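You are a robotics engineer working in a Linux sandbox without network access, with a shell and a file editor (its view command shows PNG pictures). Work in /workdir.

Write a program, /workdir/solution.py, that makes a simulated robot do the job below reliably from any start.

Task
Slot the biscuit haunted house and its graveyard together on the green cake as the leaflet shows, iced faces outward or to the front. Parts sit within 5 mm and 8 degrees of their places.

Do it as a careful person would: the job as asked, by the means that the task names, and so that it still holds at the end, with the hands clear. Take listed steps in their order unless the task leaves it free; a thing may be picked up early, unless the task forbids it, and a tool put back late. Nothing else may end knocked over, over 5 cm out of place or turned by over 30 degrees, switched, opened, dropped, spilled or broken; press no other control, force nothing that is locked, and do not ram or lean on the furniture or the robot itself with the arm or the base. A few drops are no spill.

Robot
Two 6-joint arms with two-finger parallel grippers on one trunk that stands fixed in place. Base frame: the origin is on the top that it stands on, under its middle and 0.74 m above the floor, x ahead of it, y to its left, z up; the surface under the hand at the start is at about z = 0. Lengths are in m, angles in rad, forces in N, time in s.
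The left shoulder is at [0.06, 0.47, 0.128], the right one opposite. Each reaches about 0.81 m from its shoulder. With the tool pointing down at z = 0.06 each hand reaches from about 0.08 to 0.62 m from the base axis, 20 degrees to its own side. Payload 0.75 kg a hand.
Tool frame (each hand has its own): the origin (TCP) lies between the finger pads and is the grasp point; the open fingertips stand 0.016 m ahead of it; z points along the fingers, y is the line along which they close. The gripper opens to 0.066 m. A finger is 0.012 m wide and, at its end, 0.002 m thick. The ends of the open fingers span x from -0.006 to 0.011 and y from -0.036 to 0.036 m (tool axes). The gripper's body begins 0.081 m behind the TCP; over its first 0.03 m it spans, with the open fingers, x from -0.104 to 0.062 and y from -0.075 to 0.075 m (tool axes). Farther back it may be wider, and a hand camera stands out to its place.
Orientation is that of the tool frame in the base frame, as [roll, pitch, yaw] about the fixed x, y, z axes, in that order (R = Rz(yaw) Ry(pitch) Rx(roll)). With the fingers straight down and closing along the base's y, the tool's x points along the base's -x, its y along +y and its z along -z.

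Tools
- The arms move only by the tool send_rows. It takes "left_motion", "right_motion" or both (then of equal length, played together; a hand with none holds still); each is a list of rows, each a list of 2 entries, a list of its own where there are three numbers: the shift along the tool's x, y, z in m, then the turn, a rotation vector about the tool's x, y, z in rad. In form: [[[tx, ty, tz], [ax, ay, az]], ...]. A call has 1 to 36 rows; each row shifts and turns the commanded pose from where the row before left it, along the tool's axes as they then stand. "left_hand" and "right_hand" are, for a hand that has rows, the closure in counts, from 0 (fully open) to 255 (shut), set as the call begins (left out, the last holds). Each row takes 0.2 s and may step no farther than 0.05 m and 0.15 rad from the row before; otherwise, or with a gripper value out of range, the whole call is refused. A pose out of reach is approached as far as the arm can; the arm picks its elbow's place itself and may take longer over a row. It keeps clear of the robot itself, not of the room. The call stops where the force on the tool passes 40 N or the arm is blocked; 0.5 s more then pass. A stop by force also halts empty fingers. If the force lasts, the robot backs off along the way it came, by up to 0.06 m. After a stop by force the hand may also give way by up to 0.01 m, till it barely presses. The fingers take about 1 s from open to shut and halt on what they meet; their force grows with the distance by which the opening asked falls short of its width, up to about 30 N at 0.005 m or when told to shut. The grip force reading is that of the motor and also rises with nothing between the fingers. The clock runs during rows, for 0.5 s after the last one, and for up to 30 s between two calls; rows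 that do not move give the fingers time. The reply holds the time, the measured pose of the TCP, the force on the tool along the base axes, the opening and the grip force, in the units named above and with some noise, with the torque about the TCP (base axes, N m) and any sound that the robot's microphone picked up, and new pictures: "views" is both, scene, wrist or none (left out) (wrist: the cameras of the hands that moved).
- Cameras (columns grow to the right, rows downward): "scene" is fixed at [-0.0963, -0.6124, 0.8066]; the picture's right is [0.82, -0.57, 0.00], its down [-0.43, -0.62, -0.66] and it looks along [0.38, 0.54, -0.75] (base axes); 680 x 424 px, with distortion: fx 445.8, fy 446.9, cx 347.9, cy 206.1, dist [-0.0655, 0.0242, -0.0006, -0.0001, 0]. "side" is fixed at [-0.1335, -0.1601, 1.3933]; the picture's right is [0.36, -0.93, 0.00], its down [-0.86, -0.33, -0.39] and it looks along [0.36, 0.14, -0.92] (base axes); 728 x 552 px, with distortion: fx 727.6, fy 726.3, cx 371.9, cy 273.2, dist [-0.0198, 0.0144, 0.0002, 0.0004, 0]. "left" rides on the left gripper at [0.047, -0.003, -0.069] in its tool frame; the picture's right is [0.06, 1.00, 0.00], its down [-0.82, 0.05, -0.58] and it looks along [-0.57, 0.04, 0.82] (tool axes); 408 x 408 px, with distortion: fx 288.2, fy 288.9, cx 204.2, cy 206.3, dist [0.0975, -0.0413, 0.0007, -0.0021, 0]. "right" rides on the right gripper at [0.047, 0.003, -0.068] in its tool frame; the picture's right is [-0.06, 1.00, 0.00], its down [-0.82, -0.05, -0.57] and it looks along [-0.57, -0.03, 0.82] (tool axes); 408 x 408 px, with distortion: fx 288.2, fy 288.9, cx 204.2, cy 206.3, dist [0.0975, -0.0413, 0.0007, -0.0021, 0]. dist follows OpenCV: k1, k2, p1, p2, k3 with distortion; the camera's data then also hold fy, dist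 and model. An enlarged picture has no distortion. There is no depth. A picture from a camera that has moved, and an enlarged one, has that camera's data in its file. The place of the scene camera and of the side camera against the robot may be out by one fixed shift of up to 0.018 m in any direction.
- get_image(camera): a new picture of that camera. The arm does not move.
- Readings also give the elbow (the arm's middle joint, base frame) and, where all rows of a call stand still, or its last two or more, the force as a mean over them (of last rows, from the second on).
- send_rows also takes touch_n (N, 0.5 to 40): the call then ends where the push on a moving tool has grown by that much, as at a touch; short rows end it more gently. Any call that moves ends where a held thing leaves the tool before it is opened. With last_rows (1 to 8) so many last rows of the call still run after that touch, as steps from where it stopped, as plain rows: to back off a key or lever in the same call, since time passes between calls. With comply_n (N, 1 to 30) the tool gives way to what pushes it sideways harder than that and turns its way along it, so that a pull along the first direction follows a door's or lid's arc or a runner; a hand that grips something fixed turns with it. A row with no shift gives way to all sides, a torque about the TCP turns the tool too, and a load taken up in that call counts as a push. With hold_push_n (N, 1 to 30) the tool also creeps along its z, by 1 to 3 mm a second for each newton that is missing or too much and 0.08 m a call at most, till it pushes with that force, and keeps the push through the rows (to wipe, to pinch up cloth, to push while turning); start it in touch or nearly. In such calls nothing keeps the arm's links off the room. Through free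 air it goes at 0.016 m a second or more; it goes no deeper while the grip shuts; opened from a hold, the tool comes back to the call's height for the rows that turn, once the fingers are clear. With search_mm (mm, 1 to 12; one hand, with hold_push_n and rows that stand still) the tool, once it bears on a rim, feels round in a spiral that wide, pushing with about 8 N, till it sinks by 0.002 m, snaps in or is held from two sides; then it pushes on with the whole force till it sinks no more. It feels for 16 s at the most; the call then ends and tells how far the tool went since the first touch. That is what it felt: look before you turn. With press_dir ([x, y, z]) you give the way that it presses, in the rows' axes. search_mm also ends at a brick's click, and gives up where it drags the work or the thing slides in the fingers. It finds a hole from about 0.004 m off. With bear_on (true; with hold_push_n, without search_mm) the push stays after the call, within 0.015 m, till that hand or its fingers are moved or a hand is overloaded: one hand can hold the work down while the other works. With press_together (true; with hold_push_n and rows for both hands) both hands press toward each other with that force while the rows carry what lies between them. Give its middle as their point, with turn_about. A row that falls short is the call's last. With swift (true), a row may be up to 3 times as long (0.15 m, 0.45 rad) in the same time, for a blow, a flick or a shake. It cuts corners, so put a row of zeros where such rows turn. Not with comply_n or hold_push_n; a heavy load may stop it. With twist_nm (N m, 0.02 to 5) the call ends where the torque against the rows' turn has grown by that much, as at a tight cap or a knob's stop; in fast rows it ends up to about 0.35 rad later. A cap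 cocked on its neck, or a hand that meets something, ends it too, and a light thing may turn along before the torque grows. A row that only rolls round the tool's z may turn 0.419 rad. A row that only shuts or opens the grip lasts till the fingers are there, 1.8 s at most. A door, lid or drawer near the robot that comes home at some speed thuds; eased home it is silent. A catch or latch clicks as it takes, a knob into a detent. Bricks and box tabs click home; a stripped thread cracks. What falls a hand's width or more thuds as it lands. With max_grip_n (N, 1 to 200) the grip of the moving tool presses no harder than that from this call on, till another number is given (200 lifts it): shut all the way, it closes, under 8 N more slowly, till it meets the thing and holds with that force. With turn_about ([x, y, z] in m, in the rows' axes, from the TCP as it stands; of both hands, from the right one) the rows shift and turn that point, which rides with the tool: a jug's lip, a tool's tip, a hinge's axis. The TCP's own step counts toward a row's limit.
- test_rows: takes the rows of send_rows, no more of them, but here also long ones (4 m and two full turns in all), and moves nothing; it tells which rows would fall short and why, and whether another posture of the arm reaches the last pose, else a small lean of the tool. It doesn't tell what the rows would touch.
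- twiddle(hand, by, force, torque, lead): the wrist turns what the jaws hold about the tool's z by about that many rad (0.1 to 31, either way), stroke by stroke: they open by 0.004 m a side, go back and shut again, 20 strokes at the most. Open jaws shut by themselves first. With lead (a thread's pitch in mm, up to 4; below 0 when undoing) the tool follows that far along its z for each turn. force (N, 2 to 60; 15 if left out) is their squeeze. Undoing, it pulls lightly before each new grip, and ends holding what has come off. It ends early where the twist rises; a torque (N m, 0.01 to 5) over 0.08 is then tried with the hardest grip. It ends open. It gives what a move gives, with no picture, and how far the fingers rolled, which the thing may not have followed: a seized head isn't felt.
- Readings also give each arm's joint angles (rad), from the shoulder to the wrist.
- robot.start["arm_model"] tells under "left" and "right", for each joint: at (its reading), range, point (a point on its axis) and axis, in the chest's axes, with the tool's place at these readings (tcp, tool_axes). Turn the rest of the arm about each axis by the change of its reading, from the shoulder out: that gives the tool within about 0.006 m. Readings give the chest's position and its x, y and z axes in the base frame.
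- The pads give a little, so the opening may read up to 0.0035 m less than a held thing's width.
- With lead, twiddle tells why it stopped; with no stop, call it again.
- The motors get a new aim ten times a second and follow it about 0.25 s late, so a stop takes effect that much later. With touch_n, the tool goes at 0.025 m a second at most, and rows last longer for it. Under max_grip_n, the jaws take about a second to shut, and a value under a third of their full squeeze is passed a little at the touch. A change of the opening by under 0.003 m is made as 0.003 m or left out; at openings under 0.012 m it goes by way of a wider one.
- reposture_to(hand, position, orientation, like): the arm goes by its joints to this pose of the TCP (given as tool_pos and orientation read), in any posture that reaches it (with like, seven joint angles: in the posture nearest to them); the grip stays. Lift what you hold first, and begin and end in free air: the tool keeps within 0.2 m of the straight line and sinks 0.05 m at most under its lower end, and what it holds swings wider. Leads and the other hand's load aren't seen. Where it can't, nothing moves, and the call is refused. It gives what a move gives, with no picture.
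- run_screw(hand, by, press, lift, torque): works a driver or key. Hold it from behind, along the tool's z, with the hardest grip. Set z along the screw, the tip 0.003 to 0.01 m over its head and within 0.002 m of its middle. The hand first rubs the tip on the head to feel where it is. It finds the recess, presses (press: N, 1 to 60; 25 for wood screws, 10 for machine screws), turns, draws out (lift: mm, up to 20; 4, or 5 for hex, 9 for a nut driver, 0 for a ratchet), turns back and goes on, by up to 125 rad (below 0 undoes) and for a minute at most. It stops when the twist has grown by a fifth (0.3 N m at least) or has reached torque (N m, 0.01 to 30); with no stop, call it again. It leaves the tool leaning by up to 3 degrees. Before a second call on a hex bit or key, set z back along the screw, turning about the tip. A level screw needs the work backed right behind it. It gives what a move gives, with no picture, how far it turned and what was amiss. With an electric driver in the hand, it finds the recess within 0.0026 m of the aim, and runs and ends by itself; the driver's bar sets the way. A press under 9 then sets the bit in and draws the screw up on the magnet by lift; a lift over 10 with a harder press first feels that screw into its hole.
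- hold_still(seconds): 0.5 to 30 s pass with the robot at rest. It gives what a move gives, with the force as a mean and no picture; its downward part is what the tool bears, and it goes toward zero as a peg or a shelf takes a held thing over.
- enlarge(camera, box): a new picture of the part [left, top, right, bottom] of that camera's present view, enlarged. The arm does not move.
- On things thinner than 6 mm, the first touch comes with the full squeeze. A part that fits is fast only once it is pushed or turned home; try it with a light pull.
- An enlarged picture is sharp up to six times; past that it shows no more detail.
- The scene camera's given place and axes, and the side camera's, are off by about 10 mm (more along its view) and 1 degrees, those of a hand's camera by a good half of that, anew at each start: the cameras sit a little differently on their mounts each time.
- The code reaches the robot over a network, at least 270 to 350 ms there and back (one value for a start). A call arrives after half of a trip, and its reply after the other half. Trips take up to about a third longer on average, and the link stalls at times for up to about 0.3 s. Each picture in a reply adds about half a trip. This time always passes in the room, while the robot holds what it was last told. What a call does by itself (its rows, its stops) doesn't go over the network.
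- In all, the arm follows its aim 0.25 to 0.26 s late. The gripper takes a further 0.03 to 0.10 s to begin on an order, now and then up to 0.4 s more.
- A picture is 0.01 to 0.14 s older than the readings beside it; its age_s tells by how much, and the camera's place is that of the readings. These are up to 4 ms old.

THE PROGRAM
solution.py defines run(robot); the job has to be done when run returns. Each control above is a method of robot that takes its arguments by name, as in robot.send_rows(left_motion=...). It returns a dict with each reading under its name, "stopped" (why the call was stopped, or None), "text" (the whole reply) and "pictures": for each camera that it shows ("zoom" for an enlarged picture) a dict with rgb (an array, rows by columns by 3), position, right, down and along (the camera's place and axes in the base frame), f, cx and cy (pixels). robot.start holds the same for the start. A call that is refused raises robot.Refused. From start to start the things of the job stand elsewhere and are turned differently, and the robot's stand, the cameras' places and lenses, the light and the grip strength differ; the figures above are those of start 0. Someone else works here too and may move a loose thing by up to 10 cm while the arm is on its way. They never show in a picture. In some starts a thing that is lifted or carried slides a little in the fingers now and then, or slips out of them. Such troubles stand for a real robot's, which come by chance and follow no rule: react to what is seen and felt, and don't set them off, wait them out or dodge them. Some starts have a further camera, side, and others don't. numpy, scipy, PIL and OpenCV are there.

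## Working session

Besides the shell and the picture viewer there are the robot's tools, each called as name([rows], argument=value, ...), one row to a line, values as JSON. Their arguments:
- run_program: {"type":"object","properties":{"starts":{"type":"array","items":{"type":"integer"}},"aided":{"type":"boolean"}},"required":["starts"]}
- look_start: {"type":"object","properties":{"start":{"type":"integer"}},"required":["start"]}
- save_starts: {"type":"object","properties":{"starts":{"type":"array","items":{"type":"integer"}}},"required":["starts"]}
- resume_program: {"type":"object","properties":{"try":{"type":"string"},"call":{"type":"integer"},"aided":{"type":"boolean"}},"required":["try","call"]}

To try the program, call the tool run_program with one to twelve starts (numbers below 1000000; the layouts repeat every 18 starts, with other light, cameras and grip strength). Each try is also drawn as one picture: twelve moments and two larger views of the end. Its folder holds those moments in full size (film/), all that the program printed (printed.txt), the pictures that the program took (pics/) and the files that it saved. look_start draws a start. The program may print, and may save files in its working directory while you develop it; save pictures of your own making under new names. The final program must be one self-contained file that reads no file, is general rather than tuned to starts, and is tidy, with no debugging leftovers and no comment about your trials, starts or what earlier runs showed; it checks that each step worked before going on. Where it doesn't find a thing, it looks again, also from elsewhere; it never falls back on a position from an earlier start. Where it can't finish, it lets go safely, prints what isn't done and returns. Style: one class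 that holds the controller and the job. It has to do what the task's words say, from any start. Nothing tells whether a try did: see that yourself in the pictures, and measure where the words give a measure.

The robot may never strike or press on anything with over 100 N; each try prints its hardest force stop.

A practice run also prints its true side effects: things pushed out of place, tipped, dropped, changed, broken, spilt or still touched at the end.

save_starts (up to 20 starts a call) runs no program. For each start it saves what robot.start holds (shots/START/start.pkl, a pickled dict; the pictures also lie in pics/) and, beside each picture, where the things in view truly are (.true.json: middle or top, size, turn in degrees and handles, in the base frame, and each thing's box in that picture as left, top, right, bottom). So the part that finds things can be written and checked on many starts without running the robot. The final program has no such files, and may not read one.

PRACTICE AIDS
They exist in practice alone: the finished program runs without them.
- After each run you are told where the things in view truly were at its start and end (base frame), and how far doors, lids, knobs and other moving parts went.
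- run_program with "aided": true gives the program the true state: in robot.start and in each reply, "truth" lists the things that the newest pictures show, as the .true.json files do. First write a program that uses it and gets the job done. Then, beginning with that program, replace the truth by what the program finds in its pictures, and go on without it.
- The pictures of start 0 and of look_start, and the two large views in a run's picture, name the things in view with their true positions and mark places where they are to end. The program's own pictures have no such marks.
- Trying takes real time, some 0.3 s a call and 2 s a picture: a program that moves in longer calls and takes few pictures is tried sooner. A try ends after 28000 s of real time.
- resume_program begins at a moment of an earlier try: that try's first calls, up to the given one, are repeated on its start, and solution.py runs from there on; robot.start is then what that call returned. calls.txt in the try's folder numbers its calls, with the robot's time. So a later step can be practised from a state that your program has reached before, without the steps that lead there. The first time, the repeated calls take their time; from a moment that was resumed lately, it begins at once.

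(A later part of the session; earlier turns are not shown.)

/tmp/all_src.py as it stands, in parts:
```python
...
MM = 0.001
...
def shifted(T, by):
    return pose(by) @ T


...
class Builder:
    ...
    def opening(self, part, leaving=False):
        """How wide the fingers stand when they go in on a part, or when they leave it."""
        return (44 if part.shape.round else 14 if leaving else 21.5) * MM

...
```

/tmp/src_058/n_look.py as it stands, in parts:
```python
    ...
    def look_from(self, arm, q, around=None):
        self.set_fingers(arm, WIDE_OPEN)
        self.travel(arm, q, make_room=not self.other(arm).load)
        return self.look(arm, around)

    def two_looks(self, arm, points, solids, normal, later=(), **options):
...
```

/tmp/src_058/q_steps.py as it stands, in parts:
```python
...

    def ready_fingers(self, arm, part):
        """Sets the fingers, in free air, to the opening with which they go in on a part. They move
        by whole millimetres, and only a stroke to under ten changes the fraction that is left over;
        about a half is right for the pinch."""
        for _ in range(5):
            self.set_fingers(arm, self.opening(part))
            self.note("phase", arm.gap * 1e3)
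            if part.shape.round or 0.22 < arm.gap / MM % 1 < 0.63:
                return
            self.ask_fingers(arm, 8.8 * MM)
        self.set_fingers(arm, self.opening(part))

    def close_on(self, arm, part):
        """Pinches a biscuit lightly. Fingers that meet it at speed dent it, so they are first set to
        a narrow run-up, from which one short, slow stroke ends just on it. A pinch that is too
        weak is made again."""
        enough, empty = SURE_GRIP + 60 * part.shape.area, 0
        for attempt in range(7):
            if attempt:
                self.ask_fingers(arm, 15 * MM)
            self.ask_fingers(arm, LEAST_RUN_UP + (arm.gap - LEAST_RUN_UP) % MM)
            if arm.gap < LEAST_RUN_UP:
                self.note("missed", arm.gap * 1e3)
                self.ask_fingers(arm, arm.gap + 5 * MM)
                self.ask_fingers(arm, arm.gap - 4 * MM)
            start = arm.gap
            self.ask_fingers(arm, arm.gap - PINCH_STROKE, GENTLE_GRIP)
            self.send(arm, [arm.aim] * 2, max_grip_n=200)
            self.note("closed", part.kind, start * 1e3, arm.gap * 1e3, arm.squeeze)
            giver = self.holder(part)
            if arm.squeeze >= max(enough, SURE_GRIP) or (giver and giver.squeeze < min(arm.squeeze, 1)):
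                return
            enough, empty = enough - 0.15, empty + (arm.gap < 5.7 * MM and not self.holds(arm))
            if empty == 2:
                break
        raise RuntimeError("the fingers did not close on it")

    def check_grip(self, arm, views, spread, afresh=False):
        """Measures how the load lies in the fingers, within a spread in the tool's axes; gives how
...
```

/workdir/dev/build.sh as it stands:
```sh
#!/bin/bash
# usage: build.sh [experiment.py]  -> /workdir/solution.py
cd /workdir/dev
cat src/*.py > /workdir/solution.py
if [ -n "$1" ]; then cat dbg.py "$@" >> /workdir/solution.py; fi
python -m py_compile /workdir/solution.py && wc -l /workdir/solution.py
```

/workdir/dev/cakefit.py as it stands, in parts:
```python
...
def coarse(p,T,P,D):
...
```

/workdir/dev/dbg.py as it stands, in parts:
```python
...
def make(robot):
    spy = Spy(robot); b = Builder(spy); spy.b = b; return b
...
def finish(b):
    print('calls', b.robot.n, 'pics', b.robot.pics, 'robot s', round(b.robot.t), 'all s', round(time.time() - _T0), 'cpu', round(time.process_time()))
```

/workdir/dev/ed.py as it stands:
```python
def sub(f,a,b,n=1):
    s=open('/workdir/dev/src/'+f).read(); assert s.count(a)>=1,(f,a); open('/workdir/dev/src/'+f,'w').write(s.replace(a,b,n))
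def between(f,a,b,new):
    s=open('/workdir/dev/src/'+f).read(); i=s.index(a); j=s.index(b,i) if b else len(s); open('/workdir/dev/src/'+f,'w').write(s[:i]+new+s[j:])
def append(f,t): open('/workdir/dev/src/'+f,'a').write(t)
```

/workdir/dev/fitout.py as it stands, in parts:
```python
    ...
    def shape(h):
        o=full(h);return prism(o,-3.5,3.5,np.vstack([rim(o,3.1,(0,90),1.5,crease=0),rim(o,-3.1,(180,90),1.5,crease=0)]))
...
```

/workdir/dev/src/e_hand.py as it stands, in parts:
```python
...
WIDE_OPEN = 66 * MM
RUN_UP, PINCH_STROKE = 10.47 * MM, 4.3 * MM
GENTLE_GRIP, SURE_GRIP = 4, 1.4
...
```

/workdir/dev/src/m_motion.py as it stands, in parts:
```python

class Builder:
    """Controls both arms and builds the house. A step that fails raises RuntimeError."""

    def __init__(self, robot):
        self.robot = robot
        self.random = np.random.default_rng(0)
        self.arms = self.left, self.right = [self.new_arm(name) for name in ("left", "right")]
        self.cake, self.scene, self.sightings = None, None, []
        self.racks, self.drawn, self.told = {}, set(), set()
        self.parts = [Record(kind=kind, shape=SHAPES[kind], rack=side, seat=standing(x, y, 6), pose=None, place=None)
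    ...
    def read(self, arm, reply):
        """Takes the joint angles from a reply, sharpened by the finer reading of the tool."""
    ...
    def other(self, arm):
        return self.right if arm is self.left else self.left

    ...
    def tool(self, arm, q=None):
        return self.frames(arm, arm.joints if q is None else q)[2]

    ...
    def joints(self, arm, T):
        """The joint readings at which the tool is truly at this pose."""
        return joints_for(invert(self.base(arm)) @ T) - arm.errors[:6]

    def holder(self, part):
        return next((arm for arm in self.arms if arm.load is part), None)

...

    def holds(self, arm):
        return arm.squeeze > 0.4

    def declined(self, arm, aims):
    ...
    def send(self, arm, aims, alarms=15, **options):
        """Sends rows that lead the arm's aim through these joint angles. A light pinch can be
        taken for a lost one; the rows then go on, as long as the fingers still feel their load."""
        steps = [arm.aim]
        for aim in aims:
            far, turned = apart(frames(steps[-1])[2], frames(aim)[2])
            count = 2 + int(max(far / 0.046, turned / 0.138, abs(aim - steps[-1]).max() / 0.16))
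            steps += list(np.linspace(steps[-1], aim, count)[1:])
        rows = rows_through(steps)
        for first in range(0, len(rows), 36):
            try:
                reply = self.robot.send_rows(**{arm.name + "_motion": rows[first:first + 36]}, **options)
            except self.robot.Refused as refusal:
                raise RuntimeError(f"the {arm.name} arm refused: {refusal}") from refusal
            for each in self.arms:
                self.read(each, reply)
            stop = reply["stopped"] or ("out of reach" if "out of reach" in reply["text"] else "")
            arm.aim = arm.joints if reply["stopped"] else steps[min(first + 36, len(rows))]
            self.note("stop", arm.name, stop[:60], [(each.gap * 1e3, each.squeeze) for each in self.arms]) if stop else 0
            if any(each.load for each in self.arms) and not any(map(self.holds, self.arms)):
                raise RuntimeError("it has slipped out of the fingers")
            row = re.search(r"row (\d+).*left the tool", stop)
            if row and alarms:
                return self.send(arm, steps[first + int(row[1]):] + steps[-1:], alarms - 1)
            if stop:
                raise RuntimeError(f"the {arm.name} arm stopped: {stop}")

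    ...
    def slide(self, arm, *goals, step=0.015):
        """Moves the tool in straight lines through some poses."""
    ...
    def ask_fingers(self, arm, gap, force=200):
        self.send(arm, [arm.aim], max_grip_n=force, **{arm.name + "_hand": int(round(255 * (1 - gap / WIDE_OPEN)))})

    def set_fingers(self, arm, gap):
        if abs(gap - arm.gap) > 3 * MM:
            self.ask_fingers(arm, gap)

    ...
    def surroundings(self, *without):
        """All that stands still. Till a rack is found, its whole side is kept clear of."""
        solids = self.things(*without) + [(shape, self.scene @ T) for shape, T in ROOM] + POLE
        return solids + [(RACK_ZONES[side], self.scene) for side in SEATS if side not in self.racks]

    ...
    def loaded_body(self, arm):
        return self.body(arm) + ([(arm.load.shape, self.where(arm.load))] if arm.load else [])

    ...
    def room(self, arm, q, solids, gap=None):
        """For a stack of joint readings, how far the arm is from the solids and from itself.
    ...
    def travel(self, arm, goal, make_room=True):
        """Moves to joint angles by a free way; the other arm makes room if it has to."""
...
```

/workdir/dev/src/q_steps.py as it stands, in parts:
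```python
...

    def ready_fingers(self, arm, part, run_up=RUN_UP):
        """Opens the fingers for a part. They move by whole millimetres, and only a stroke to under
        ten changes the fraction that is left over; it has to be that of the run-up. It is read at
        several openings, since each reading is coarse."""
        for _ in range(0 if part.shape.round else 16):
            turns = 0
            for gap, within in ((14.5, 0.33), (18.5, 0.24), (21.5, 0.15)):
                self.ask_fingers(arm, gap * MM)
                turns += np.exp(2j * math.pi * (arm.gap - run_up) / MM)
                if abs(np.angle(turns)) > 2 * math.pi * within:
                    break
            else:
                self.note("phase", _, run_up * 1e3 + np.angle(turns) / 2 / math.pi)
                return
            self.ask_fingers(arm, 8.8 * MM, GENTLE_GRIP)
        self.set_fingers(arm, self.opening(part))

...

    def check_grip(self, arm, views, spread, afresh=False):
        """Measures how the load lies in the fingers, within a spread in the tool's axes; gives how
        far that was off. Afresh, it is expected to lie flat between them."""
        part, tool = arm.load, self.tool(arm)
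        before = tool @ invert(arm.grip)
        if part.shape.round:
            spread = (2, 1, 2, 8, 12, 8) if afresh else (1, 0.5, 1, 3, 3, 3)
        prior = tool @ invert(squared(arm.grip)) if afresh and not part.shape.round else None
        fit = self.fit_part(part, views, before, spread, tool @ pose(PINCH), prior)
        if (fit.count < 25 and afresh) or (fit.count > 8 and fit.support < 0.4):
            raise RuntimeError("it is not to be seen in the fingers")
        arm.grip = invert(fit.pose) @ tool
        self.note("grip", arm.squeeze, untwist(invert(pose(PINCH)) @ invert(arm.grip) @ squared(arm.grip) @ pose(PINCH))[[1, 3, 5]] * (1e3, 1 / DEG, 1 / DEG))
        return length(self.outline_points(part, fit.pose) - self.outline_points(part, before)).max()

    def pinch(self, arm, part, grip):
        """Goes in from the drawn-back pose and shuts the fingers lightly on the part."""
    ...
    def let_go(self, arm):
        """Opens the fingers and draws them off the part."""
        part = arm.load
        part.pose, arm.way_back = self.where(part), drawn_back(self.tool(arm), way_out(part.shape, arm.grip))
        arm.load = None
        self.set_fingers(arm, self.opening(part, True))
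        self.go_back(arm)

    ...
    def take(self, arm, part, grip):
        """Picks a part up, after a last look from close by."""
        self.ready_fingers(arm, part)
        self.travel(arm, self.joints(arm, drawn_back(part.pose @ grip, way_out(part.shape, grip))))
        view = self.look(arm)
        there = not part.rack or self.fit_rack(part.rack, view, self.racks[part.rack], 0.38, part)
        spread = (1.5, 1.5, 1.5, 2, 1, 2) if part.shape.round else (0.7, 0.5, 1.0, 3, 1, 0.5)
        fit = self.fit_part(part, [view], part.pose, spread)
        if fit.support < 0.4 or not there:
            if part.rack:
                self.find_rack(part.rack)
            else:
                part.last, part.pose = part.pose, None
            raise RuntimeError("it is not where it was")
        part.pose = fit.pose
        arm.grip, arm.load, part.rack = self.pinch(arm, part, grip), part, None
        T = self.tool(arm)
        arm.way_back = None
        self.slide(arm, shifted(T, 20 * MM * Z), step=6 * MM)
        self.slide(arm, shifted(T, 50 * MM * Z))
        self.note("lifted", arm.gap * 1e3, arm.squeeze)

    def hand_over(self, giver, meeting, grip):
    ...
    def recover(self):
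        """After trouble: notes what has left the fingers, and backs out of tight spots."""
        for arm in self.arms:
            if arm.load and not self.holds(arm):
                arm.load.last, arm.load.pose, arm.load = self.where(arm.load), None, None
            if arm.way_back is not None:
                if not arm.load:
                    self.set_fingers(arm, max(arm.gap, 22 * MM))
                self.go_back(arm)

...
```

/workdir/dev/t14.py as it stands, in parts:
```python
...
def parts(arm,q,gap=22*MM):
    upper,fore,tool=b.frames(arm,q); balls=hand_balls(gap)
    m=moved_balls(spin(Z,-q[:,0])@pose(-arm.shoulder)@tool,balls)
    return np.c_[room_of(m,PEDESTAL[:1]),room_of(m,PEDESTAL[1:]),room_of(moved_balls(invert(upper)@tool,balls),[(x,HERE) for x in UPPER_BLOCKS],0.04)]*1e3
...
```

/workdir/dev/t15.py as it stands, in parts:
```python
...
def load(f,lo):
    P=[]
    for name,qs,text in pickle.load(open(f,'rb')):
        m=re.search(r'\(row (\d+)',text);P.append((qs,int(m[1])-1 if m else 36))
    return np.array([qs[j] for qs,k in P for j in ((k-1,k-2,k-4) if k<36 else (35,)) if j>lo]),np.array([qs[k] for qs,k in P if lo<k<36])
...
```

```bash
cd /workdir/dev; awk '$1>=1146 && $1<=1232 && $4!="-"{printf "%s>%s ", $4, $5}' ../runs/061_start148/read.txt | sed 's#/[0-9.]*##g'; echo; echo; awk '$1>=407 && $1<=455 && $4!="-"{printf "%s>%s ", $4, $6}' ../runs/061_start143/read.txt | sed 's#/[0-9.]*##g'; echo; for r in ../runs/061*; do echo -n "$(basename $r) "; grep -E " (closed|phase) " $r/log.txt | awk '/phase/{printf "[%s]", $3; next}{printf "%s/%s ", $(NF-2),$NF}'; echo; done
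```

```text
199>14.9 221>8.1 199>14.9 221>8.1 199>13.9 221>10.2 199>13.9 221>10.2 199>13.9 221>10.2 199>13.9 221>10.2 199>13.9 221>10.2 199>13.9 221>10.2 199>13.9 221>10.2 199>13.9 221>10.2 199>13.9 221>10.2 199>13.9 221>10.2 199>13.9 221>10.2 199>13.9 221>10.2 199>13.9 221>10.2 199>13.9 221>10.2 172>21.1 214>11.2 228>6.8 199>14.6 184>18.6 172>21.7 221>7.4 199>14.6 184>18.6 172>21.4 221>7.1 199>14.6 184>18.6 172>21.4 221>7.1 199>13.9 221>10.2 199>13.9 221>10.2 199>13.9 221>10.2 199>13.9 221>10.2 199>13.9 221>10.2 199>13.9 221>10.2 199>13.9 221>10.2 199>13.9 221>10.2 199>13.9 221>10.2 199>13.9 221>10.2 199>13.9 221>10.2 199>13.9 221>10.2 199>13.9 221>10.2 172>21.1 214>11.2 228>6.8 

199>14.7 184>18.6 172>21.8 221>7.0 199>14.1 221>10.2 199>14.1 221>10.2 199>14.1 221>10.2 199>14.1 221>10.2 199>14.1 221>10.2 199>14.1 221>10.2 199>14.1 221>10.2 199>14.1 221>10.2 199>14.1 221>10.2 199>14.1 221>10.2 199>14.1 221>10.2 199>14.1 221>10.2 199>14.1 221>10.2 199>14.1 221>10.2 199>14.1 221>10.2 172>21.1 214>10.2 232>5.8 
061_start135 [0]10.2/3.2 [1]10.6/3.5 10.2/4.2 [0]10.6/1.6 [2]10.6/3.0 10.2/4.6 [2]10.2/4.1 [2]10.2/3.1 [0]10.2/3.4 10.6/1.6 [1]10.6/2.8 [0]10.6/2.8 11.2/0.3 [0]10.2/3.9 [0]10.6/2.9 [1]10.6/2.2 [10]10.2/4.0 [0]10.6/2.5 [0]10.6/2.1 [3]10.2/3.5 4/2.4 [1]10.2/4.1 10.2/4.0 [0]10.2/2.4 [3]10.2/4.4 [0]10.2/2.8 [1]10.2/3.0 11.2/0.1 [4]10.2/2.3 [1]10.6/2.9 
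061_start136 [0]10.4/3.8 [0]10.4/3.8 [2]10.4/3.2 [4]10.4/2.6 [0]10.4/4.6 10.1/4.6 [1]10.4/3.6 11.2/0.7 [0]10.4/3.2 [5]10.4/2.5 10.1/4.1 10.1/2.9 [7]10.4/3.0 [1]10.4/3.2 [6]10.4/3.1 4/3.8 [0]10.4/3.6 11.2/2.1 11.2/0.8 [0]10.4/3.5 [0]10.4/3.8 
061_start137 [0]10.6/2.3 [1]10.4/2.9 [5]10.6/2.2 10.1/4.2 [1]10.4/2.9 [1]10.4/3.5 [1]10.4/1.9 [3]10.4/1.6 [3]10.3/2.7 [2]10.4/2.7 [0]10.4/2.3 11.1/0.8 [1]10.3/3.8 [2]10.4/2.3 [10]10.4/2.9 [5]10.4/2.9 4/3.3 11.1/0.9 [1]10.4/2.8 11.1/1.7 [0]10.6/2.4 [0]10.4/2.1 [0]10.4/2.3 
061_start138 [0]10.5/3.2 [1]10.5/2.6 [1]10.5/1.9 10.0/3.5 [1]10.5/3.1 10.3/2.8 [1]10.5/2.8 [2]10.5/2.3 [0]10.5/2.9 [0]10.5/3.1 [9]10.5/2.2 [2]10.5/2.2 11.0/0.9 [0]10.5/2.5 [4]10.5/2.6 4/3.6 [0]10.5/2.3 11.0/2.0 [0]10.5/2.9 
061_start139 [10]10.2/4.1 [2]10.5/2.8 [3]10.2/3.4 [8]10.5/3.7 [2]10.5/4.0 10.2/4.4 [1]10.2/2.9 [1]10.5/3.5 [2]10.5/3.0 [2]10.5/2.8 [8]10.2/3.5 [1]10.5/2.9 [2]10.5/3.3 4/3.8 [0]10.5/3.2 [5]10.5/4.1 10.2/0.2 [2]10.5/2.2 [0]10.5/2.0 [0]10.2/4.0 
061_start140 [13]10.5/3.1 [1]10.2/4.2 [1]10.5/3.4 [1]10.5/2.9 [2]10.2/4.2 10.2/4.6 [0]10.5/2.5 [1]10.5/3.3 [3]10.5/3.5 [3]10.5/3.3 [8]10.2/3.8 [4]10.2/3.5 [1]10.5/2.9 4/3.9 [13]10.2/3.6 [2]10.2/3.3 [2]10.2/4.5 
061_start141 11.2/1.1 [1]10.2/3.5 [2]10.5/1.7 [1]10.5/2.9 10.9/0.6 11.2/0.9 [1]10.5/3.2 [2]10.5/2.6 [3]10.5/3.2 [4]10.5/3.6 [1]10.5/2.1 11.2/0.8 10.5/2.5 [0]10.5/1.9 [1]10.2/2.4 [7]10.5/2.7 11.2/2.5 11.2/1.0 [1]10.2/3.9 [2]10.5/2.7 [11]10.5/3.0 11.2/0.8 [7]10.2/3.7 4/1.8 [15]10.5/3.2 10.2/3.9 [10]10.5/3.1 [0]10.5/1.7 [3]10.5/2.7 
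061_start142 [0]10.5/2.8 [1]10.5/3.7 [3]10.5/3.3 [3]10.5/3.2 [2]10.5/2.3 [0]10.5/3.4 [1]10.5/3.3 [2]10.5/3.3 [2]10.5/3.9 [3]10.2/4.0 [1]10.2/3.3 [1]10.5/2.7 [2]10.5/2.7 4/3.4 [0]10.2/4.3 [1]10.5/2.6 [0]10.5/3.8 
061_start143 [0]10.2/2.6 [0]10.2/3.2 [8]10.6/2.1 10.2/3.2 10.2/3.6 [2]10.2/2.8 10.9/0.3 [0]10.6/2.7 [1]10.6/2.3 [1]10.2/2.5 11.2/1.3 [1]10.6/1.9 11.2/0.1 [0]10.2/2.3 [0]10.6/2.5 10.9/0.9 [0]10.6/2.3 [4]10.6/2.6 4/2.7 [0]10.2/3.1 [0]10.6/2.0 11.2/0.8 [0]10.2/2.2 10.9/1.2 [0]10.2/2.1 [0]10.2/1.9 10.2/3.9 [0]10.6/1.7 [10]10.2/2.6 11.2/0.5 [3]10.6/2.3 [0]10.6/1.7 [3]10.2/2.5 10.2/3.0 [0]10.2/2.3 [0]10.2/2.1 10.2/3.4 [2]10.2/3.0 
061_start144 [3]10.4/3.3 [0]10.4/2.8 11.1/2.1 [0]10.4/2.9 [1]10.4/3.5 [6]10.4/2.8 [3]10.4/4.0 [0]10.4/4.4 [0]10.4/3.1 [0]10.4/3.3 [4]10.4/3.1 [0]10.4/2.7 [0]10.7/1.4 [2]10.4/1.9 [0]10.4/3.3 [1]10.4/2.9 4/2.4 10.4/3.9 [1]10.4/3.4 [0]10.4/3.7 
061_start145 [0]10.4/3.1 [3]10.7/3.3 11.0/1.5 [0]10.4/3.5 11.0/0.9 [0]10.4/3.0 [6]10.4/3.0 [6]10.4/2.8 [0]10.7/2.2 [0]10.7/2.4 [5]10.4/3.5 [1]10.7/3.4 [2]10.4/3.8 [2]10.4/2.3 [4]10.7/2.7 11.0/0.6 [6]10.1/4.2 4/5.4 [1]10.4/3.1 11.0/1.8 [0]10.4/3.3 
061_start148 [1]10.5/2.8 [1]10.5/2.6 [5]10.5/2.8 11.2/1.1 [1]10.2/3.3 11.2/1.4 [2]10.2/4.0 [0]10.5/2.8 [3]10.2/2.7 [0]10.5/2.8 11.2/1.0 [13]10.5/2.8 [5]10.2/3.5 [2]10.5/2.0 [7]10.2/2.6 10.9/1.3 11.2/0.6 10.9/1.1 4/2.9 11.2/1.3 11.2/1.9 [6]10.5/3.0 [0]10.2/4.0 
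```

```bash
cd /workdir/dev; cat > t43.py <<'E'
import glob,collections,sys
D=collections.defaultdict(collections.Counter)
for f in glob.glob('/workdir/runs/0[56]*/read.txt'):
    g={'l':66,'r':66}
    for l in open(f):
        w=l.split()
        if len(w)<6 or '/' not in w[4]: continue
        n={'l':w[4],'r':w[5]}
        a=w[1]; gap,sq=map(float,n[a].split('/'))
        if w[3]!='-' and 216<=int(w[3])<250 and sq<0.4 and 11.5<g[a]<22.5 and w[2]=='1': D[int(w[3]),round(g[a]*2)/2 if int(w[3])!=221 else g[a]][gap]+=1
        for k in 'lr': g[k]=float(n[k].split('/')[0])
for k in sorted(D):
    if k[0]!=221 or k[1]<15.2: print(k,dict(sorted(D[k].items())))
E
python t43.py | cut -c1-150 | head -60; cat x17.py | head -30
```

```text
(221, 13.7) {9.9: 1}
(221, 13.8) {9.6: 1, 9.7: 1}
(221, 13.9) {7.1: 2, 7.5: 1, 7.7: 3, 8.1: 1, 8.4: 5, 8.7: 1, 9.0: 4, 9.3: 1, 9.5: 2, 9.6: 12, 9.9: 146, 10.2: 239}
(221, 14.0) {6.8: 1, 8.0: 1, 8.1: 2, 8.3: 2, 8.5: 1, 8.6: 1, 9.0: 2, 9.1: 1, 9.2: 1, 9.7: 3, 10.0: 185, 10.1: 91, 11.1: 1}
(221, 14.1) {7.0: 1, 7.7: 4, 8.0: 1, 8.3: 3, 8.4: 2, 8.6: 2, 9.0: 10, 9.3: 3, 9.9: 59, 10.0: 17, 10.1: 39, 10.2: 278, 10.4: 16}
(221, 14.8) {7.8: 1, 7.9: 2, 8.1: 1, 8.3: 3, 8.6: 1, 8.9: 4, 9.0: 9, 9.2: 2, 9.3: 3, 9.4: 3, 9.6: 8, 9.7: 4, 9.9: 1}
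(221, 14.9) {5.8: 1, 6.2: 1, 6.5: 1, 6.8: 1, 7.7: 13, 7.8: 1, 8.1: 9, 8.4: 4, 8.7: 5, 9.0: 1, 9.3: 3, 9.5: 2, 9.6: 13, 9.7: 1, 9.9: 2, 10.0: 1, 10.2: 
(221, 15.0) {6.7: 1, 7.4: 1, 7.5: 1, 7.8: 3, 7.9: 2, 8.0: 14, 8.1: 1, 8.3: 1, 8.6: 4, 9.5: 4, 9.6: 6, 9.7: 1, 9.9: 1, 10.2: 2, 10.9: 1}
(221, 15.1) {7.6: 1, 7.8: 3, 7.9: 9, 8.1: 4, 8.4: 4, 8.9: 1, 10.3: 2}
import numpy as np, pickle
def run(robot):
    Z = [[[0, 0, 0], [0, 0, 0]]] * 2
    rng = np.random.default_rng(1); out = []
    def cnt(g): return int(round(255 * (1 - g / 66)))
    def go(g, f, tag):
        c = [cnt(x) for x in g]
        r = robot.send_rows(left_motion=Z, right_motion=Z, left_hand=c[0], right_hand=c[1], max_grip_n=f)
        gap = np.array([r['left_finger_gap'], r['right_finger_gap']]) * 1e3
        out.append((tag, f, c, gap, r['time'])); return gap
    for k in range(170):
        go(rng.uniform(14, 24, 2), 200, 'via')
        g = go(rng.uniform(9.3, 13.5, 2), 200, 'run')
        go(np.maximum(g - rng.uniform(2.5, 8.5, 2), 4.5), [4, 4, 1, 7, 200][k % 5], 'stroke')
    pickle.dump(out, open('grip.pkl', 'wb'))
```

```bash
cd /workdir/dev; cat > t44.py <<'E'
import glob,sys
for f in sorted(glob.glob('/workdir/runs/0[56]*/read.txt')+glob.glob('/workdir/runs/04*/read.txt')):
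    g={'l':(66,0),'r':(66,0)}; out=[]
    for l in open(f):
        w=l.split()
        if len(w)<6 or '/' not in w[4]: continue
        n={k:tuple(map(float,v.split('/'))) for k,v in zip('lr',w[4:6])}
        for k in 'lr':
            if not(w[1]==k and w[3]!='-') and g[k][1]>0.6 and (abs(n[k][0]-g[k][0])>0.55 or n[k][1]<0.45): out.append(f"{w[0]}{k}({w[1]}{w[2]}) {g[k][0]}/{g[k][1]}>{n[k][0]}/{n[k][1]}")
        g=n
    if out: print(f.split('/')[3],' | '.join(out[:7]))
E
python t44.py | cut -c1-260 | tail -32; cat ../runs/061_start143/calls.txt | sed -n 484,488p | cut -c1-200
```

```text
058_start123 880l(l6) 28.1/6.9>25.5/5.4
058_start124 798r(r6) 28.6/7.8>26.5/3.8 | 825r(l1) 27.3/3.0>28.9/3.1 | 826r(l6) 28.9/3.1>29.7/2.3 | 872l(l10) 6.5/3.9>5.7/0.1
058_start126 836r(r6) 27.8/7.9>25.9/4.5
058_start129 380r(l1) 6.7/4.1>5.9/1.7 | 399r(l1) 6.7/4.3>5.9/2.0 | 1207r(r6) 28.9/6.2>27.3/2.5
058_start133 392r(r2) 7.0/0.8>7.0/0.2 | 1196r(r6) 27.8/7.4>26.9/2.7 | 1221r(l1) 26.9/3.7>28.2/3.9 | 1361l(l2) 6.7/0.9>6.7/0.1 | 1454r(r2) 6.7/0.9>6.7/0.2
060_start129 424r(l1) 6.5/3.9>5.9/2.5 | 545l(l2) 6.5/0.8>6.2/0.1 | 975r(r6) 28.6/4.5>27.8/2.4 | 1007r(r7) 27.8/1.8>27.0/2.7
060_start146 1028r(r6) 27.8/6.7>25.7/4.4
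061_start136 446r(r11) 6.5/5.8>5.8/4.1 | 1100r(r6) 28.4/8.9>26.6/3.8 | 1273r(l1) 6.8/1.8>6.1/0.0
061_start138 449r(l1) 6.5/4.2>5.7/2.5
061_start139 1012r(r6) 27.9/7.2>26.4/3.8
061_start140 899r(r6) 27.9/7.6>26.7/3.9
061_start141 557l(l11) 6.8/3.9>6.2/3.0 | 825l(l10) 7.1/2.5>6.5/1.3 | 826l(l7) 6.5/1.3>7.1/2.2
061_start142 853r(r6) 28.2/8.4>26.9/3.4
061_start143 486r(r4) 5.8/3.4>6.7/0.0 | 520r(r28) 6.1/3.1>9.6/14.3 | 522r(l36) 9.6/14.3>8.6/12.2 | 531r(r36) 8.0/8.8>5.1/0.1 | 580r(r2) 6.4/1.5>6.4/0.3 | 1044r(r6) 28.5/6.0>27.2/2.7
061_start145 497r(l1) 6.4/3.8>5.8/2.3 | 1010r(r6) 27.5/6.2>25.5/5.4
061_start148 1111r(r6) 28.2/6.7>27.0/2.9 | 1240l(r36) 6.5/0.9>6.5/0.2
484 1089.2 s test_rows
485 1092.1 s send_rows
486 1094.2 s send_rows
487 1095.5 s send_rows
488 1095.9 s test_rows
```

```bash
cd /workdir/runs/061_start143; ls film; python - <<'E'
import cv2,glob
f=sorted(glob.glob('film/*'))
im=cv2.imread([x for x in f if '1131' in x or '05' in x][0]); print(im.shape)
h,w=im.shape[:2]
cv2.imwrite('/tmp/a.png',cv2.resize(im[int(h*.25):int(h*.7),int(w*.4):int(w*.75)],None,fx=3,fy=3,interpolation=cv2.INTER_CUBIC))
E
cd /workdir/dev; python t44.py | cut -c1-200 | head -20
```

```text
00_0s.png
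01_90s.png
02_223s.png
03_437s.png
04_828s.png
05_1131s.png
06_1729s.png
07_2369s.png
08_3074s.png
09_3590s.png
10_4202s.png
11_4851s.png
(400, 640, 3)
058_start123 880l(l6) 28.1/6.9>25.5/5.4
058_start124 798r(r6) 28.6/7.8>26.5/3.8 | 825r(l1) 27.3/3.0>28.9/3.1 | 826r(l6) 28.9/3.1>29.7/2.3 | 872l(l10) 6.5/3.9>5.7/0.1
058_start126 836r(r6) 27.8/7.9>25.9/4.5
058_start129 380r(l1) 6.7/4.1>5.9/1.7 | 399r(l1) 6.7/4.3>5.9/2.0 | 1207r(r6) 28.9/6.2>27.3/2.5
058_start133 392r(r2) 7.0/0.8>7.0/0.2 | 1196r(r6) 27.8/7.4>26.9/2.7 | 1221r(l1) 26.9/3.7>28.2/3.9 | 1361l(l2) 6.7/0.9>6.7/0.1 | 1454r(r2) 6.7/0.9>6.7/0.2
060_start129 424r(l1) 6.5/3.9>5.9/2.5 | 545l(l2) 6.5/0.8>6.2/0.1 | 975r(r6) 28.6/4.5>27.8/2.4 | 1007r(r7) 27.8/1.8>27.0/2.7
060_start146 1028r(r6) 27.8/6.7>25.7/4.4
061_start136 446r(r11) 6.5/5.8>5.8/4.1 | 1100r(r6) 28.4/8.9>26.6/3.8 | 1273r(l1) 6.8/1.8>6.1/0.0
061_start138 449r(l1) 6.5/4.2>5.7/2.5
061_start139 1012r(r6) 27.9/7.2>26.4/3.8
061_start140 899r(r6) 27.9/7.6>26.7/3.9
061_start141 557l(l11) 6.8/3.9>6.2/3.0 | 825l(l10) 7.1/2.5>6.5/1.3 | 826l(l7) 6.5/1.3>7.1/2.2
061_start142 853r(r6) 28.2/8.4>26.9/3.4
061_start143 486r(r4) 5.8/3.4>6.7/0.0 | 520r(r28) 6.1/3.1>9.6/14.3 | 522r(l36) 9.6/14.3>8.6/12.2 | 531r(r36) 8.0/8.8>5.1/0.1 | 580r(r2) 6.4/1.5>6.4/0.3 | 1044r(r6) 28.5/6.0>27.2/2.7
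061_start145 497r(l1) 6.4/3.8>5.8/2.3 | 1010r(r6) 27.5/6.2>25.5/5.4
061_start148 1111r(r6) 28.2/6.7>27.0/2.9 | 1240l(r36) 6.5/0.9>6.5/0.2
```

View /tmp/a.png

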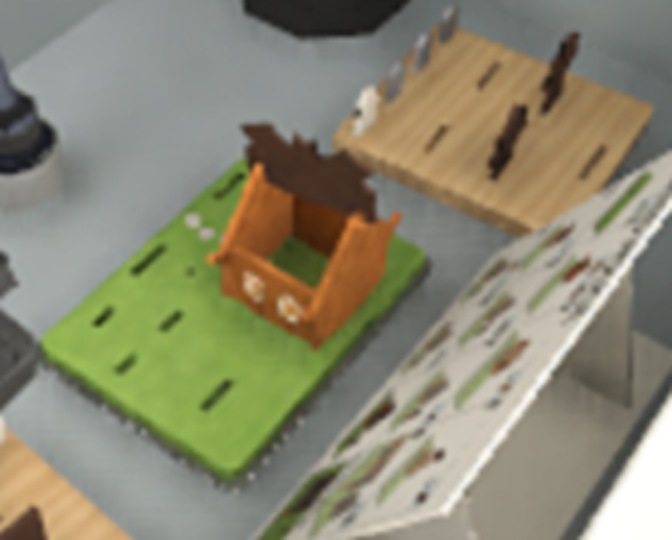

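```bash
cd /workdir/dev; cp -r src /tmp/src_061; cat > /tmp/e2.py <<'E'
from ed import *
sub('m_motion.py','''    def holds(self, arm):
        return arm.squeeze > 0.4
''','''    def feel_load(self, *arms):
        """Whether one of these hands holds something. A low reading is taken again, as it is noisy."""
        for _ in range(4):
            if max(arm.squeeze for arm in arms) > 0.4:
                return True
            reply = self.robot.hold_still(seconds=0.5)
            for arm in self.arms:
                self.read(arm, reply)
        return False
''')
sub('m_motion.py','and not any(map(self.holds, self.arms)):\n                raise RuntimeError("it has slipped out of the fingers")','and not self.feel_load(*self.arms):\n                raise Slipped("it has slipped out of the fingers")')
sub('m_motion.py','''class Builder:
''','''class Slipped(RuntimeError):
    """The load has left the fingers."""


class Builder:
''')
sub('q_steps.py','if arm.load and not self.holds(arm):','if arm.load and not self.feel_load(arm):')
sub('q_steps.py','self.ask_fingers(arm, 8.8 * MM, GENTLE_GRIP)','self.ask_fingers(arm, 8.2 * MM, GENTLE_GRIP)')
E
PYTHONPATH=. python /tmp/e2.py; cat > x21.py <<'E'
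def run(robot):
    b = make(robot); part = b.parts[0]
    for k in range(14):
        for arm in b.arms:
            n = b.robot.n
            if k % 2 == 0: b.ask_fingers(arm, WIDE_OPEN)
            b.ready_fingers(arm, part); n = b.robot.n - n
            b.ask_fingers(arm, RUN_UP + 0.15 * MM); g = arm.gap
            b.ask_fingers(arm, arm.gap - PINCH_STROKE, GENTLE_GRIP)
            b.note('cycle', arm.name, n, g * 1e3, arm.gap * 1e3)
            if k == 6: b.ask_fingers(arm, 0, GENTLE_GRIP); b.note('shut', arm.gap * 1e3)
            b.ask_fingers(arm, 14 * MM)
    finish(b)
E
./build.sh x21.py
```

```text
2040 /workdir/solution.py
```

run_program(starts=[148,141])

```text
start 148: the program ran to its end; ended at 545 s after 386 calls; force stops 0; side effects: none; picture: runs/062_start148/film.png
truly, at the start (base frame, m): gingerbread house front middle [0.44, 0.359, 0.078], turned -90.0 degrees; gingerbread side wall middle [0.29, 0.421, 0.047], turned -90.0 degrees; gingerbread side wall middle [0.29, 0.297, 0.047], turned -90.0 degrees; split tree biscuit middle [0.365, 0.419, 0.057], turned -90.0 degrees; pointed tree biscuit middle [0.365, 0.299, 0.055], turned -90.0 degrees; ghost biscuit middle [0.22, 0.267, 0.041], turned -90.0 degrees; gravestone biscuit middle [0.22, 0.455, 0.035], turned -90.0 degrees; gravestone biscuit middle [0.22, 0.393, 0.035], turned -90.0 degrees; gravestone biscuit middle [0.22, 0.331, 0.035], turned -90.0 degrees; plain gingerbread gable middle [0.45, -0.27, 0.078], turned -90.0 degrees; bat biscuit middle [0.285, -0.27, 0.041], turned -90.0 degrees; roof biscuit middle [0.34, -0.27, 0.053], turned -90.0 degrees; roof biscuit middle [0.395, -0.27, 0.053], turned -90.0 degrees; sugar pumpkin middle [0.225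, -0.46, 0.023], turned 39.0 degrees; fence biscuit middle [0.23, -0.185, 0.032], turned -90.0 degrees; fence biscuit middle [0.23, -0.278, 0.032], turned -90.0 degrees
truly, at the end (base frame, m): gingerbread house front middle [0.44, 0.359, 0.078], turned -90.0 degrees; gingerbread side wall middle [0.29, 0.421, 0.047], turned -90.0 degrees; gingerbread side wall middle [0.29, 0.297, 0.047], turned -90.0 degrees; split tree biscuit middle [0.365, 0.419, 0.057], turned -90.0 degrees; pointed tree biscuit middle [0.365, 0.299, 0.055], turned -90.0 degrees; ghost biscuit middle [0.22, 0.267, 0.041], turned -90.0 degrees; gravestone biscuit middle [0.22, 0.455, 0.035], turned -90.0 degrees; gravestone biscuit middle [0.22, 0.393, 0.035], turned -90.0 degrees; gravestone biscuit middle [0.22, 0.331, 0.035], turned -90.0 degrees; plain gingerbread gable middle [0.45, -0.27, 0.078], turned -90.0 degrees; bat biscuit middle [0.285, -0.27, 0.041], turned -90.0 degrees; roof biscuit middle [0.34, -0.27, 0.053], turned -90.0 degrees; roof biscuit middle [0.395, -0.27, 0.053], turned -90.0 degrees; sugar pumpkin middle [0.225, -0.46, 0.023], turned 39.0 degrees; fence biscuit middle [0.23, -0.185, 0.032], turned -90.0 degrees; fence biscuit middle [0.23, -0.278, 0.032], turned -90.0 degrees
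calls 386 pics 0 robot s 298 all s 299 cpu 2

start 141: the program ran to its end; ended at 576 s after 394 calls; force stops 0; side effects: none; picture: runs/062_start141/film.png
truly, at the start (base frame, m): gingerbread house front middle [0.407, 0.485, 0.078], turned -87.0 degrees; gingerbread side wall middle [0.254, 0.54, 0.047], turned -87.0 degrees; gingerbread side wall middle [0.26, 0.416, 0.047], turned -87.0 degrees; split tree biscuit middle [0.329, 0.541, 0.057], turned -87.0 degrees; pointed tree biscuit middle [0.335, 0.422, 0.055], turned -87.0 degrees; ghost biscuit middle [0.192, 0.382, 0.041], turned -87.0 degrees; gravestone biscuit middle [0.182, 0.57, 0.035], turned -87.0 degrees; gravestone biscuit middle [0.185, 0.508, 0.035], turned -87.0 degrees; gravestone biscuit middle [0.189, 0.446, 0.035], turned -87.0 degrees; plain gingerbread gable middle [0.462, -0.208, 0.078], turned -92.0 degrees; bat biscuit middle [0.298, -0.201, 0.041], turned -92.0 degrees; roof biscuit middle [0.353, -0.204, 0.053], turned -92.0 degrees; roof biscuit middle [0.408, -0.206, 0.053], turned -92.0 degrees; sugar pumpkin middle [0.069, -0.161, 0.023], turned 105.0 degrees; fence biscuit middle [0.246, -0.114, 0.032], turned -92.0 degrees; fence biscuit middle [0.242, -0.207, 0.032], turned -92.0 degrees
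truly, at the end (base frame, m): gingerbread house front middle [0.407, 0.485, 0.078], turned -87.0 degrees; gingerbread side wall middle [0.254, 0.54, 0.047], turned -87.0 degrees; gingerbread side wall middle [0.26, 0.416, 0.047], turned -87.0 degrees; split tree biscuit middle [0.329, 0.541, 0.057], turned -87.0 degrees; pointed tree biscuit middle [0.335, 0.422, 0.055], turned -87.0 degrees; ghost biscuit middle [0.192, 0.382, 0.041], turned -87.0 degrees; gravestone biscuit middle [0.182, 0.57, 0.035], turned -87.0 degrees; gravestone biscuit middle [0.185, 0.508, 0.035], turned -87.0 degrees; gravestone biscuit middle [0.189, 0.446, 0.035], turned -87.0 degrees; plain gingerbread gable middle [0.462, -0.208, 0.078], turned -92.0 degrees; bat biscuit middle [0.298, -0.201, 0.041], turned -92.0 degrees; roof biscuit middle [0.353, -0.204, 0.053], turned -92.0 degrees; roof biscuit middle [0.408, -0.206, 0.053], turned -92.0 degrees; sugar pumpkin middle [0.069, -0.161, 0.023], turned 105.0 degrees; fence biscuit middle [0.246, -0.114, 0.032], turned -92.0 degrees; fence biscuit middle [0.242, -0.207, 0.032], turned -92.0 degrees
calls 394 pics 0 robot s 314 all s 315 cpu 2
```

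```bash
cd /workdir/dev; for r in 062_start148 062_start141; do awk '{printf "%s:%s/%s/%s ", substr($3,1,1),$4,$5,$6}' ../runs/$r/log.txt; echo; done; awk '$2=="l" && $1<150{printf "%s>%s ", $4, $5}' ../runs/062_start148/read.txt | sed 's#/[0-9.]*##g'
```

```text
1:10.333// l:8/10.5/4.7 0:10.333// r:4/10.2/4.7 2:10.333// l:9/10.2/4.7 1:10.333// r:7/10.5/5.6 1:10.333// l:8/10.5/4.7 0:10.333// r:4/10.5/5.6 2:10.333// l:9/10.2/4.7 6:10.333// r:19/10.2/4.7 3:10.538// l:12/10.5/5.0 7:10.333// r:24/10.5/5.6 l:33/10.9/5.9 0:10.538// r:3/10.5/5.0 0:10.538// l:4/10.5/5.0 0:// 0:10.333// r:4/10.5/5.6 0:// 9:10.538// l:27/10.5/5.0 4:10.538// r:13/10.5/5.0 3:10.538// l:12/10.5/5.0 3:10.333// r:12/10.2/4.7 2:10.333// l:7/10.5/4.7 1:10.333// r:7/10.5/5.6 0:10.333// l:4/10.5/6.8 1:10.333// r:8/10.5/4.7 2:10.333// l:9/10.2/4.7 2:10.333// r:9/10.2/4.7 0:10.538// l:4/10.5/5.0 4:10.538// r:14/10.5/5.0 4:10.538// l:13/10.5/5.0 4:10.333// r:13/10.5/5.6 
2:10.333// l:10/10.2/4.7 4:10.538// r:14/10.5/5.0 0:10.538// l:3/10.5/5.0 3:10.538// r:11/10.5/5.0 0:10.538// l:4/10.5/5.0 0:10.333// r:4/10.5/4.7 l:35/10.5/5.3 9:10.333// r:27/10.5/5.3 0:10.333// l:4/10.5/5.6 3:10.333// r:12/10.2/4.7 0:10.538// l:3/10.5/5.0 3:10.538// r:13/10.5/5.0 3:10.538// l:12/10.5/5.0 0:// 0:10.333// r:4/10.2/4.7 0:// 6:10.333// l:17/10.2/4.7 5:10.538// r:15/10.5/5.0 2:10.333// l:8/10.2/4.7 3:10.538// r:14/10.5/5.0 1:10.538// l:7/10.5/5.0 2:10.333// r:7/10.2/4.7 1:10.538// l:8/10.5/5.0 0:10.538// r:4/10.5/5.0 4:10.333// l:13/10.2/4.7 r:33/10.9/5.9 0:10.333// l:4/10.5/4.7 1:10.538// r:6/10.5/5.0 2:10.333// l:9/10.5/6.2 2:10.538// r:7/10.5/5.0 
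0>66.0 199>14.6 184>18.6 172>21.7 223>7.4 199>14.3 184>18.3 172>21.4 214>10.5 231>4.7 201>13.9 199>13.9 223>9.6 199>14.6 184>18.6 172>21.7 223>7.4 199>14.3 184>18.3 172>21.4 214>10.2 232>4.7 201>13.6 0>66.0 199>14.6 184>18.6 172>21.7 223>7.4 199>14.3 184>18.3 172>21.4 214>10.5 231>4.7 201>13.9 199>13.9 223>9.6 199>14.6 184>18.6 172>21.7 223>7.4 199>14.3 184>18.3 172>21.4 214>10.2 232>4.7 201>13.6 0>66.0 199>14.3 184>18.3 172>21.1 223>9.0 199>14.9 223>7.7 199>14.9 223>7.4 199>14.6 184>18.6 172>21.4 214>10.5 231>5.0 201>13.9 199>13.9 223>9.9 199>13.9 223>9.9 199>13.9 223>9.9 199>13.9 223>9.9 199>13.9 223>9.9 199>13.9 223>9.9 199>13.9 223>9.9 199>13.9 
```

```bash
cd /workdir/dev; cat > t45.py <<'E'
import glob,collections
for f in sorted(glob.glob('/workdir/runs/06[12]*/read.txt'))[::2]:
    H={'l':[],'r':[]}; out=[]
    for l in open(f):
        w=l.split()
        if len(w)<6 or w[3]=='-': continue
        a=w[1]; H[a].append((int(w[3]),float(w[4 if a=='l' else 5].split('/')[0])))
    for a in 'lr':
        h=H[a]
        out+=[f"{h[i-1][1]}>{h[i][1]}>{h[i+1][1]}" for i in range(1,len(h)-1) if h[i][0]==0 and h[i+1][0]==199][:7]
    print(f.split('/')[3],*out)
E
python t45.py; python - <<'E'
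import pickle,glob,numpy as np
rows=[]
for f in glob.glob('/workdir/runs/*/grip.pkl'):
    o=pickle.load(open(f,'rb'))
    for k in range(0,len(o)-3,3):
        for a in (0,1):
            via,run,st,nx=o[k:k+4]
            if abs(via[3][a]-round(via[3][a]))<0.11: rows.append((round(run[3][a],1),st[1],round(66*(1-st[2][a]/255),1),round(st[3][a],1),round(nx[3][a]%1,1),round(via[3][a],1),round(66*(1-run[2][a]/255),1)))
import collections
c=collections.defaultdict(list)
for r in rows: c[r[1]].append(r)
for F in c:
    v=np.array(c[F]); off=abs((v[:,4]+.5)%1-.5)
    print(F,len(v),'escaped',(off>0.15).mean(), [tuple(x) for x in v[off>0.15][:6,[5,6,0,2,3,4]].tolist()])
E
```

```text
061_start135 14.1>65.9>14.4 13.4>65.9>14.4 13.8>65.9>14.4 13.8>65.9>14.1 13.4>65.9>14.4 13.8>65.9>14.7 13.8>65.9>14.4 13.8>65.9>14.1 13.8>65.9>14.1 13.8>65.9>14.1 13.8>65.6>15.0 13.8>65.9>14.4 43.5>65.6>14.1 13.4>65.9>15.4
061_start137 14.0>66.0>14.9 13.9>66.0>14.4 14.0>65.7>14.3 13.8>66.0>14.4 14.2>65.8>14.7 13.8>66.0>14.9 44.0>66.0>14.6 14.1>66.0>14.4
061_start139 13.9>66.0>14.6 13.9>65.7>14.3 13.6>66.0>14.6 44.6>66.0>13.9 13.6>66.0>14.3
061_start141 13.9>66.0>14.3 22.9>65.7>14.9 13.9>66.0>14.6 13.6>65.4>14.6 13.9>66.0>14.6 13.9>65.7>14.9
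061_start143 13.8>65.9>14.7 13.8>65.9>14.1 13.8>65.9>14.4 14.1>65.6>14.4 13.8>65.9>14.7 13.8>65.9>14.4 13.8>65.3>14.1 14.1>65.6>14.7 14.1>65.9>14.7 14.1>65.6>15.0 44.2>65.9>14.4 13.8>65.6>15.0 13.8>65.9>14.4 13.8>65.9>14.7
061_start145 13.9>65.8>15.1 13.9>66.1>14.5 14.2>65.5>14.8 13.6>66.1>14.8 14.2>65.5>14.8 13.9>66.1>14.5 13.9>66.1>13.9 44.4>66.1>14.5
062_start141 13.9>66.0>14.6 14.3>65.7>14.3 13.9>65.4>14.3 13.6>66.0>13.9 13.9>66.0>14.6 13.6>66.0>14.3 13.9>66.0>14.3 14.3>66.0>14.3 13.9>66.0>14.3 13.9>65.7>14.6 13.6>66.0>14.6 13.9>65.7>14.9
1 74 escaped 0.33783783783783783 [(23.0, 11.6, 12.0, 5.4, 6.3, 0.2), (19.9, 11.4, 12.0, 7.2, 7.8, 0.8), (17.1, 9.3, 10.1, 5.4, 4.4, 0.4), (16.0, 9.8, 9.9, 5.7, 5.5, 0.6), (16.0, 10.6, 10.8, 6.2, 5.9, 0.8), (19.0, 11.6, 12.0, 5.7, 6.3, 0.2)]
7 94 escaped 0.32978723404255317 [(23.0, 10.4, 9.9, 6.2, 5.3, 0.3), (16.0, 11.1, 10.8, 6.5, 5.7, 0.6), (15.0, 9.8, 9.9, 7.5, 9.7, 0.8), (22.0, 13.2, 12.9, 4.4, 4.2, 0.2), (17.9, 10.1, 9.7, 7.0, 12.2, 0.3), (22.0, 11.1, 11.0, 7.5, 8.0, 0.8)]
200 90 escaped 0.35555555555555557 [(20.9, 10.9, 10.8, 4.4, 3.8, 0.8), (22.0, 12.4, 12.2, 8.8, 8.2, 0.2), (23.9, 12.4, 12.0, 8.5, 8.2, 0.2), (18.1, 11.9, 12.0, 9.1, 9.1, 0.3), (19.0, 11.9, 12.0, 9.3, 9.1, 0.3), (16.9, 12.4, 12.0, 9.1, 9.7, 0.7)]
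4 145 escaped 0.45517241379310347 [(19.0, 11.9, 12.0, 5.7, 4.7, 0.6), (21.1, 10.9, 11.0, 7.0, 6.3, 0.2), (17.9, 13.2, 12.9, 8.5, 7.8, 0.7), (16.0, 11.6, 12.0, 4.4, 4.7, 0.8), (19.9, 9.8, 10.1, 7.0, 6.5, 0.5), (22.0, 12.7, 12.9, 4.9, 4.2, 0.2)]
```

```bash
cd /workdir/dev; cat > /tmp/e3.py <<'E'
from ed import *
between('q_steps.py','    def ready_fingers(','    def check_grip(','''    def ready_fingers(self, arm, part):
        """Opens the fingers for a part. They move by whole millimetres, and the fraction that is
        left over has to be about that of the run-up. It changes with a stroke from wide open or,
        less freely, with one to under ten. It is read at several openings, as readings are coarse."""
        solids = self.surroundings() + self.loaded_body(self.other(arm))
        roomy = self.room(arm, arm.joints[None], solids, WIDE_OPEN)[0] > 4 * MM
        run_up, within = (RUN_UP, 0.16) if roomy else (RUN_UP - 0.15 * MM, 0.3)
        for _ in range(0 if part.shape.round else 16):
            turns = 0
            for gap, slack in ((14.5, 0.18), (18.5, 0.09), (21.5, 0)):
                self.ask_fingers(arm, gap * MM)
                turns += np.exp(2j * math.pi * (arm.gap - run_up) / MM)
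                if abs(np.angle(turns)) > 2 * math.pi * (within + slack):
                    break
            else:
                self.note("phase", _, run_up * 1e3 + np.angle(turns) / 2 / math.pi, roomy)
                return
            self.ask_fingers(arm, WIDE_OPEN if roomy else 8.2 * MM, GENTLE_GRIP)
        self.set_fingers(arm, self.opening(part))

    def close_on(self, arm, part):
        """Pinches a biscuit lightly. Fingers that meet it at speed dent it, so they are first set to
        a narrow run-up, from which one short, slow stroke ends just on it."""
        enough = SURE_GRIP + 60 * part.shape.area
        for attempt in range(3):
            if attempt:
                self.ready_fingers(arm, part)
            self.ask_fingers(arm, RUN_UP)
            self.note("run-up", arm.gap * 1e3)
            self.ask_fingers(arm, arm.gap - PINCH_STROKE, GENTLE_GRIP)
            self.send(arm, [arm.aim] * 2, max_grip_n=200)
            self.note("closed", part.kind, arm.gap * 1e3, arm.squeeze)
            giver = self.holder(part)
            if arm.squeeze >= enough - 0.2 * attempt or (giver and giver.squeeze < min(arm.squeeze, 1)):
                return
        raise RuntimeError("the fingers did not close on it")

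''')
sub('e_hand.py','10.47 * MM','10.4 * MM')
sub('n_look.py','''        self.set_fingers(arm, WIDE_OPEN)
        self.travel(arm, q, make_room=not self.other(arm).load)
''','''        self.travel(arm, q, make_room=not self.other(arm).load)
        self.set_fingers(arm, WIDE_OPEN)
''')
sub('q_steps.py','''        arm.grip, arm.load, part.rack = self.pinch(arm, part, grip), part, None
        T = self.tool(arm)
        arm.way_back = None
        self.slide(arm, shifted(T, 20 * MM * Z), step=6 * MM)
        self.slide(arm, shifted(T, 50 * MM * Z))
        self.note("lifted", arm.gap * 1e3, arm.squeeze)
''','''        arm.grip, arm.load = self.pinch(arm, part, grip), part
        T, arm.way_back = self.tool(arm), None
        try:
            self.slide(arm, shifted(T, 20 * MM * Z), step=6 * MM)
            self.slide(arm, shifted(T, 50 * MM * Z))
        except Slipped:
            self.let_go(arm)
            part.pose = fit.pose
            raise
        part.rack = None
        self.note("lifted", arm.gap * 1e3, arm.squeeze)
''')
E
PYTHONPATH=. python /tmp/e3.py; grep -n "part.rack\|\.rack ==" src/*.py | cut -c1-140
```

```text
src/n_look.py:250:        members = [(RACK, T)] + [(part.shape, T @ part.seat) for part in self.parts if part.rack == side]
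src/n_look.py:263:        self.keep("rack", [view], side, prior @ invert(frame), T, [(RACK, T)] + [(p.shape, T @ p.seat) for p in self.parts
src/n_look.py:268:            if part.rack == side:
src/q_steps.py:109:        there = not part.rack or self.fit_rack(part.rack, view, self.racks[part.rack], 0.38, part)
src/q_steps.py:113:            if part.rack:
src/q_steps.py:114:                self.find_rack(part.rack)
src/q_steps.py:128:        part.rack = None
src/q_steps.py:302:                        if part.kind == kind and part.rack == arm.name], default=np.inf)
src/q_steps.py:342:                if part is None or part.rack:
```

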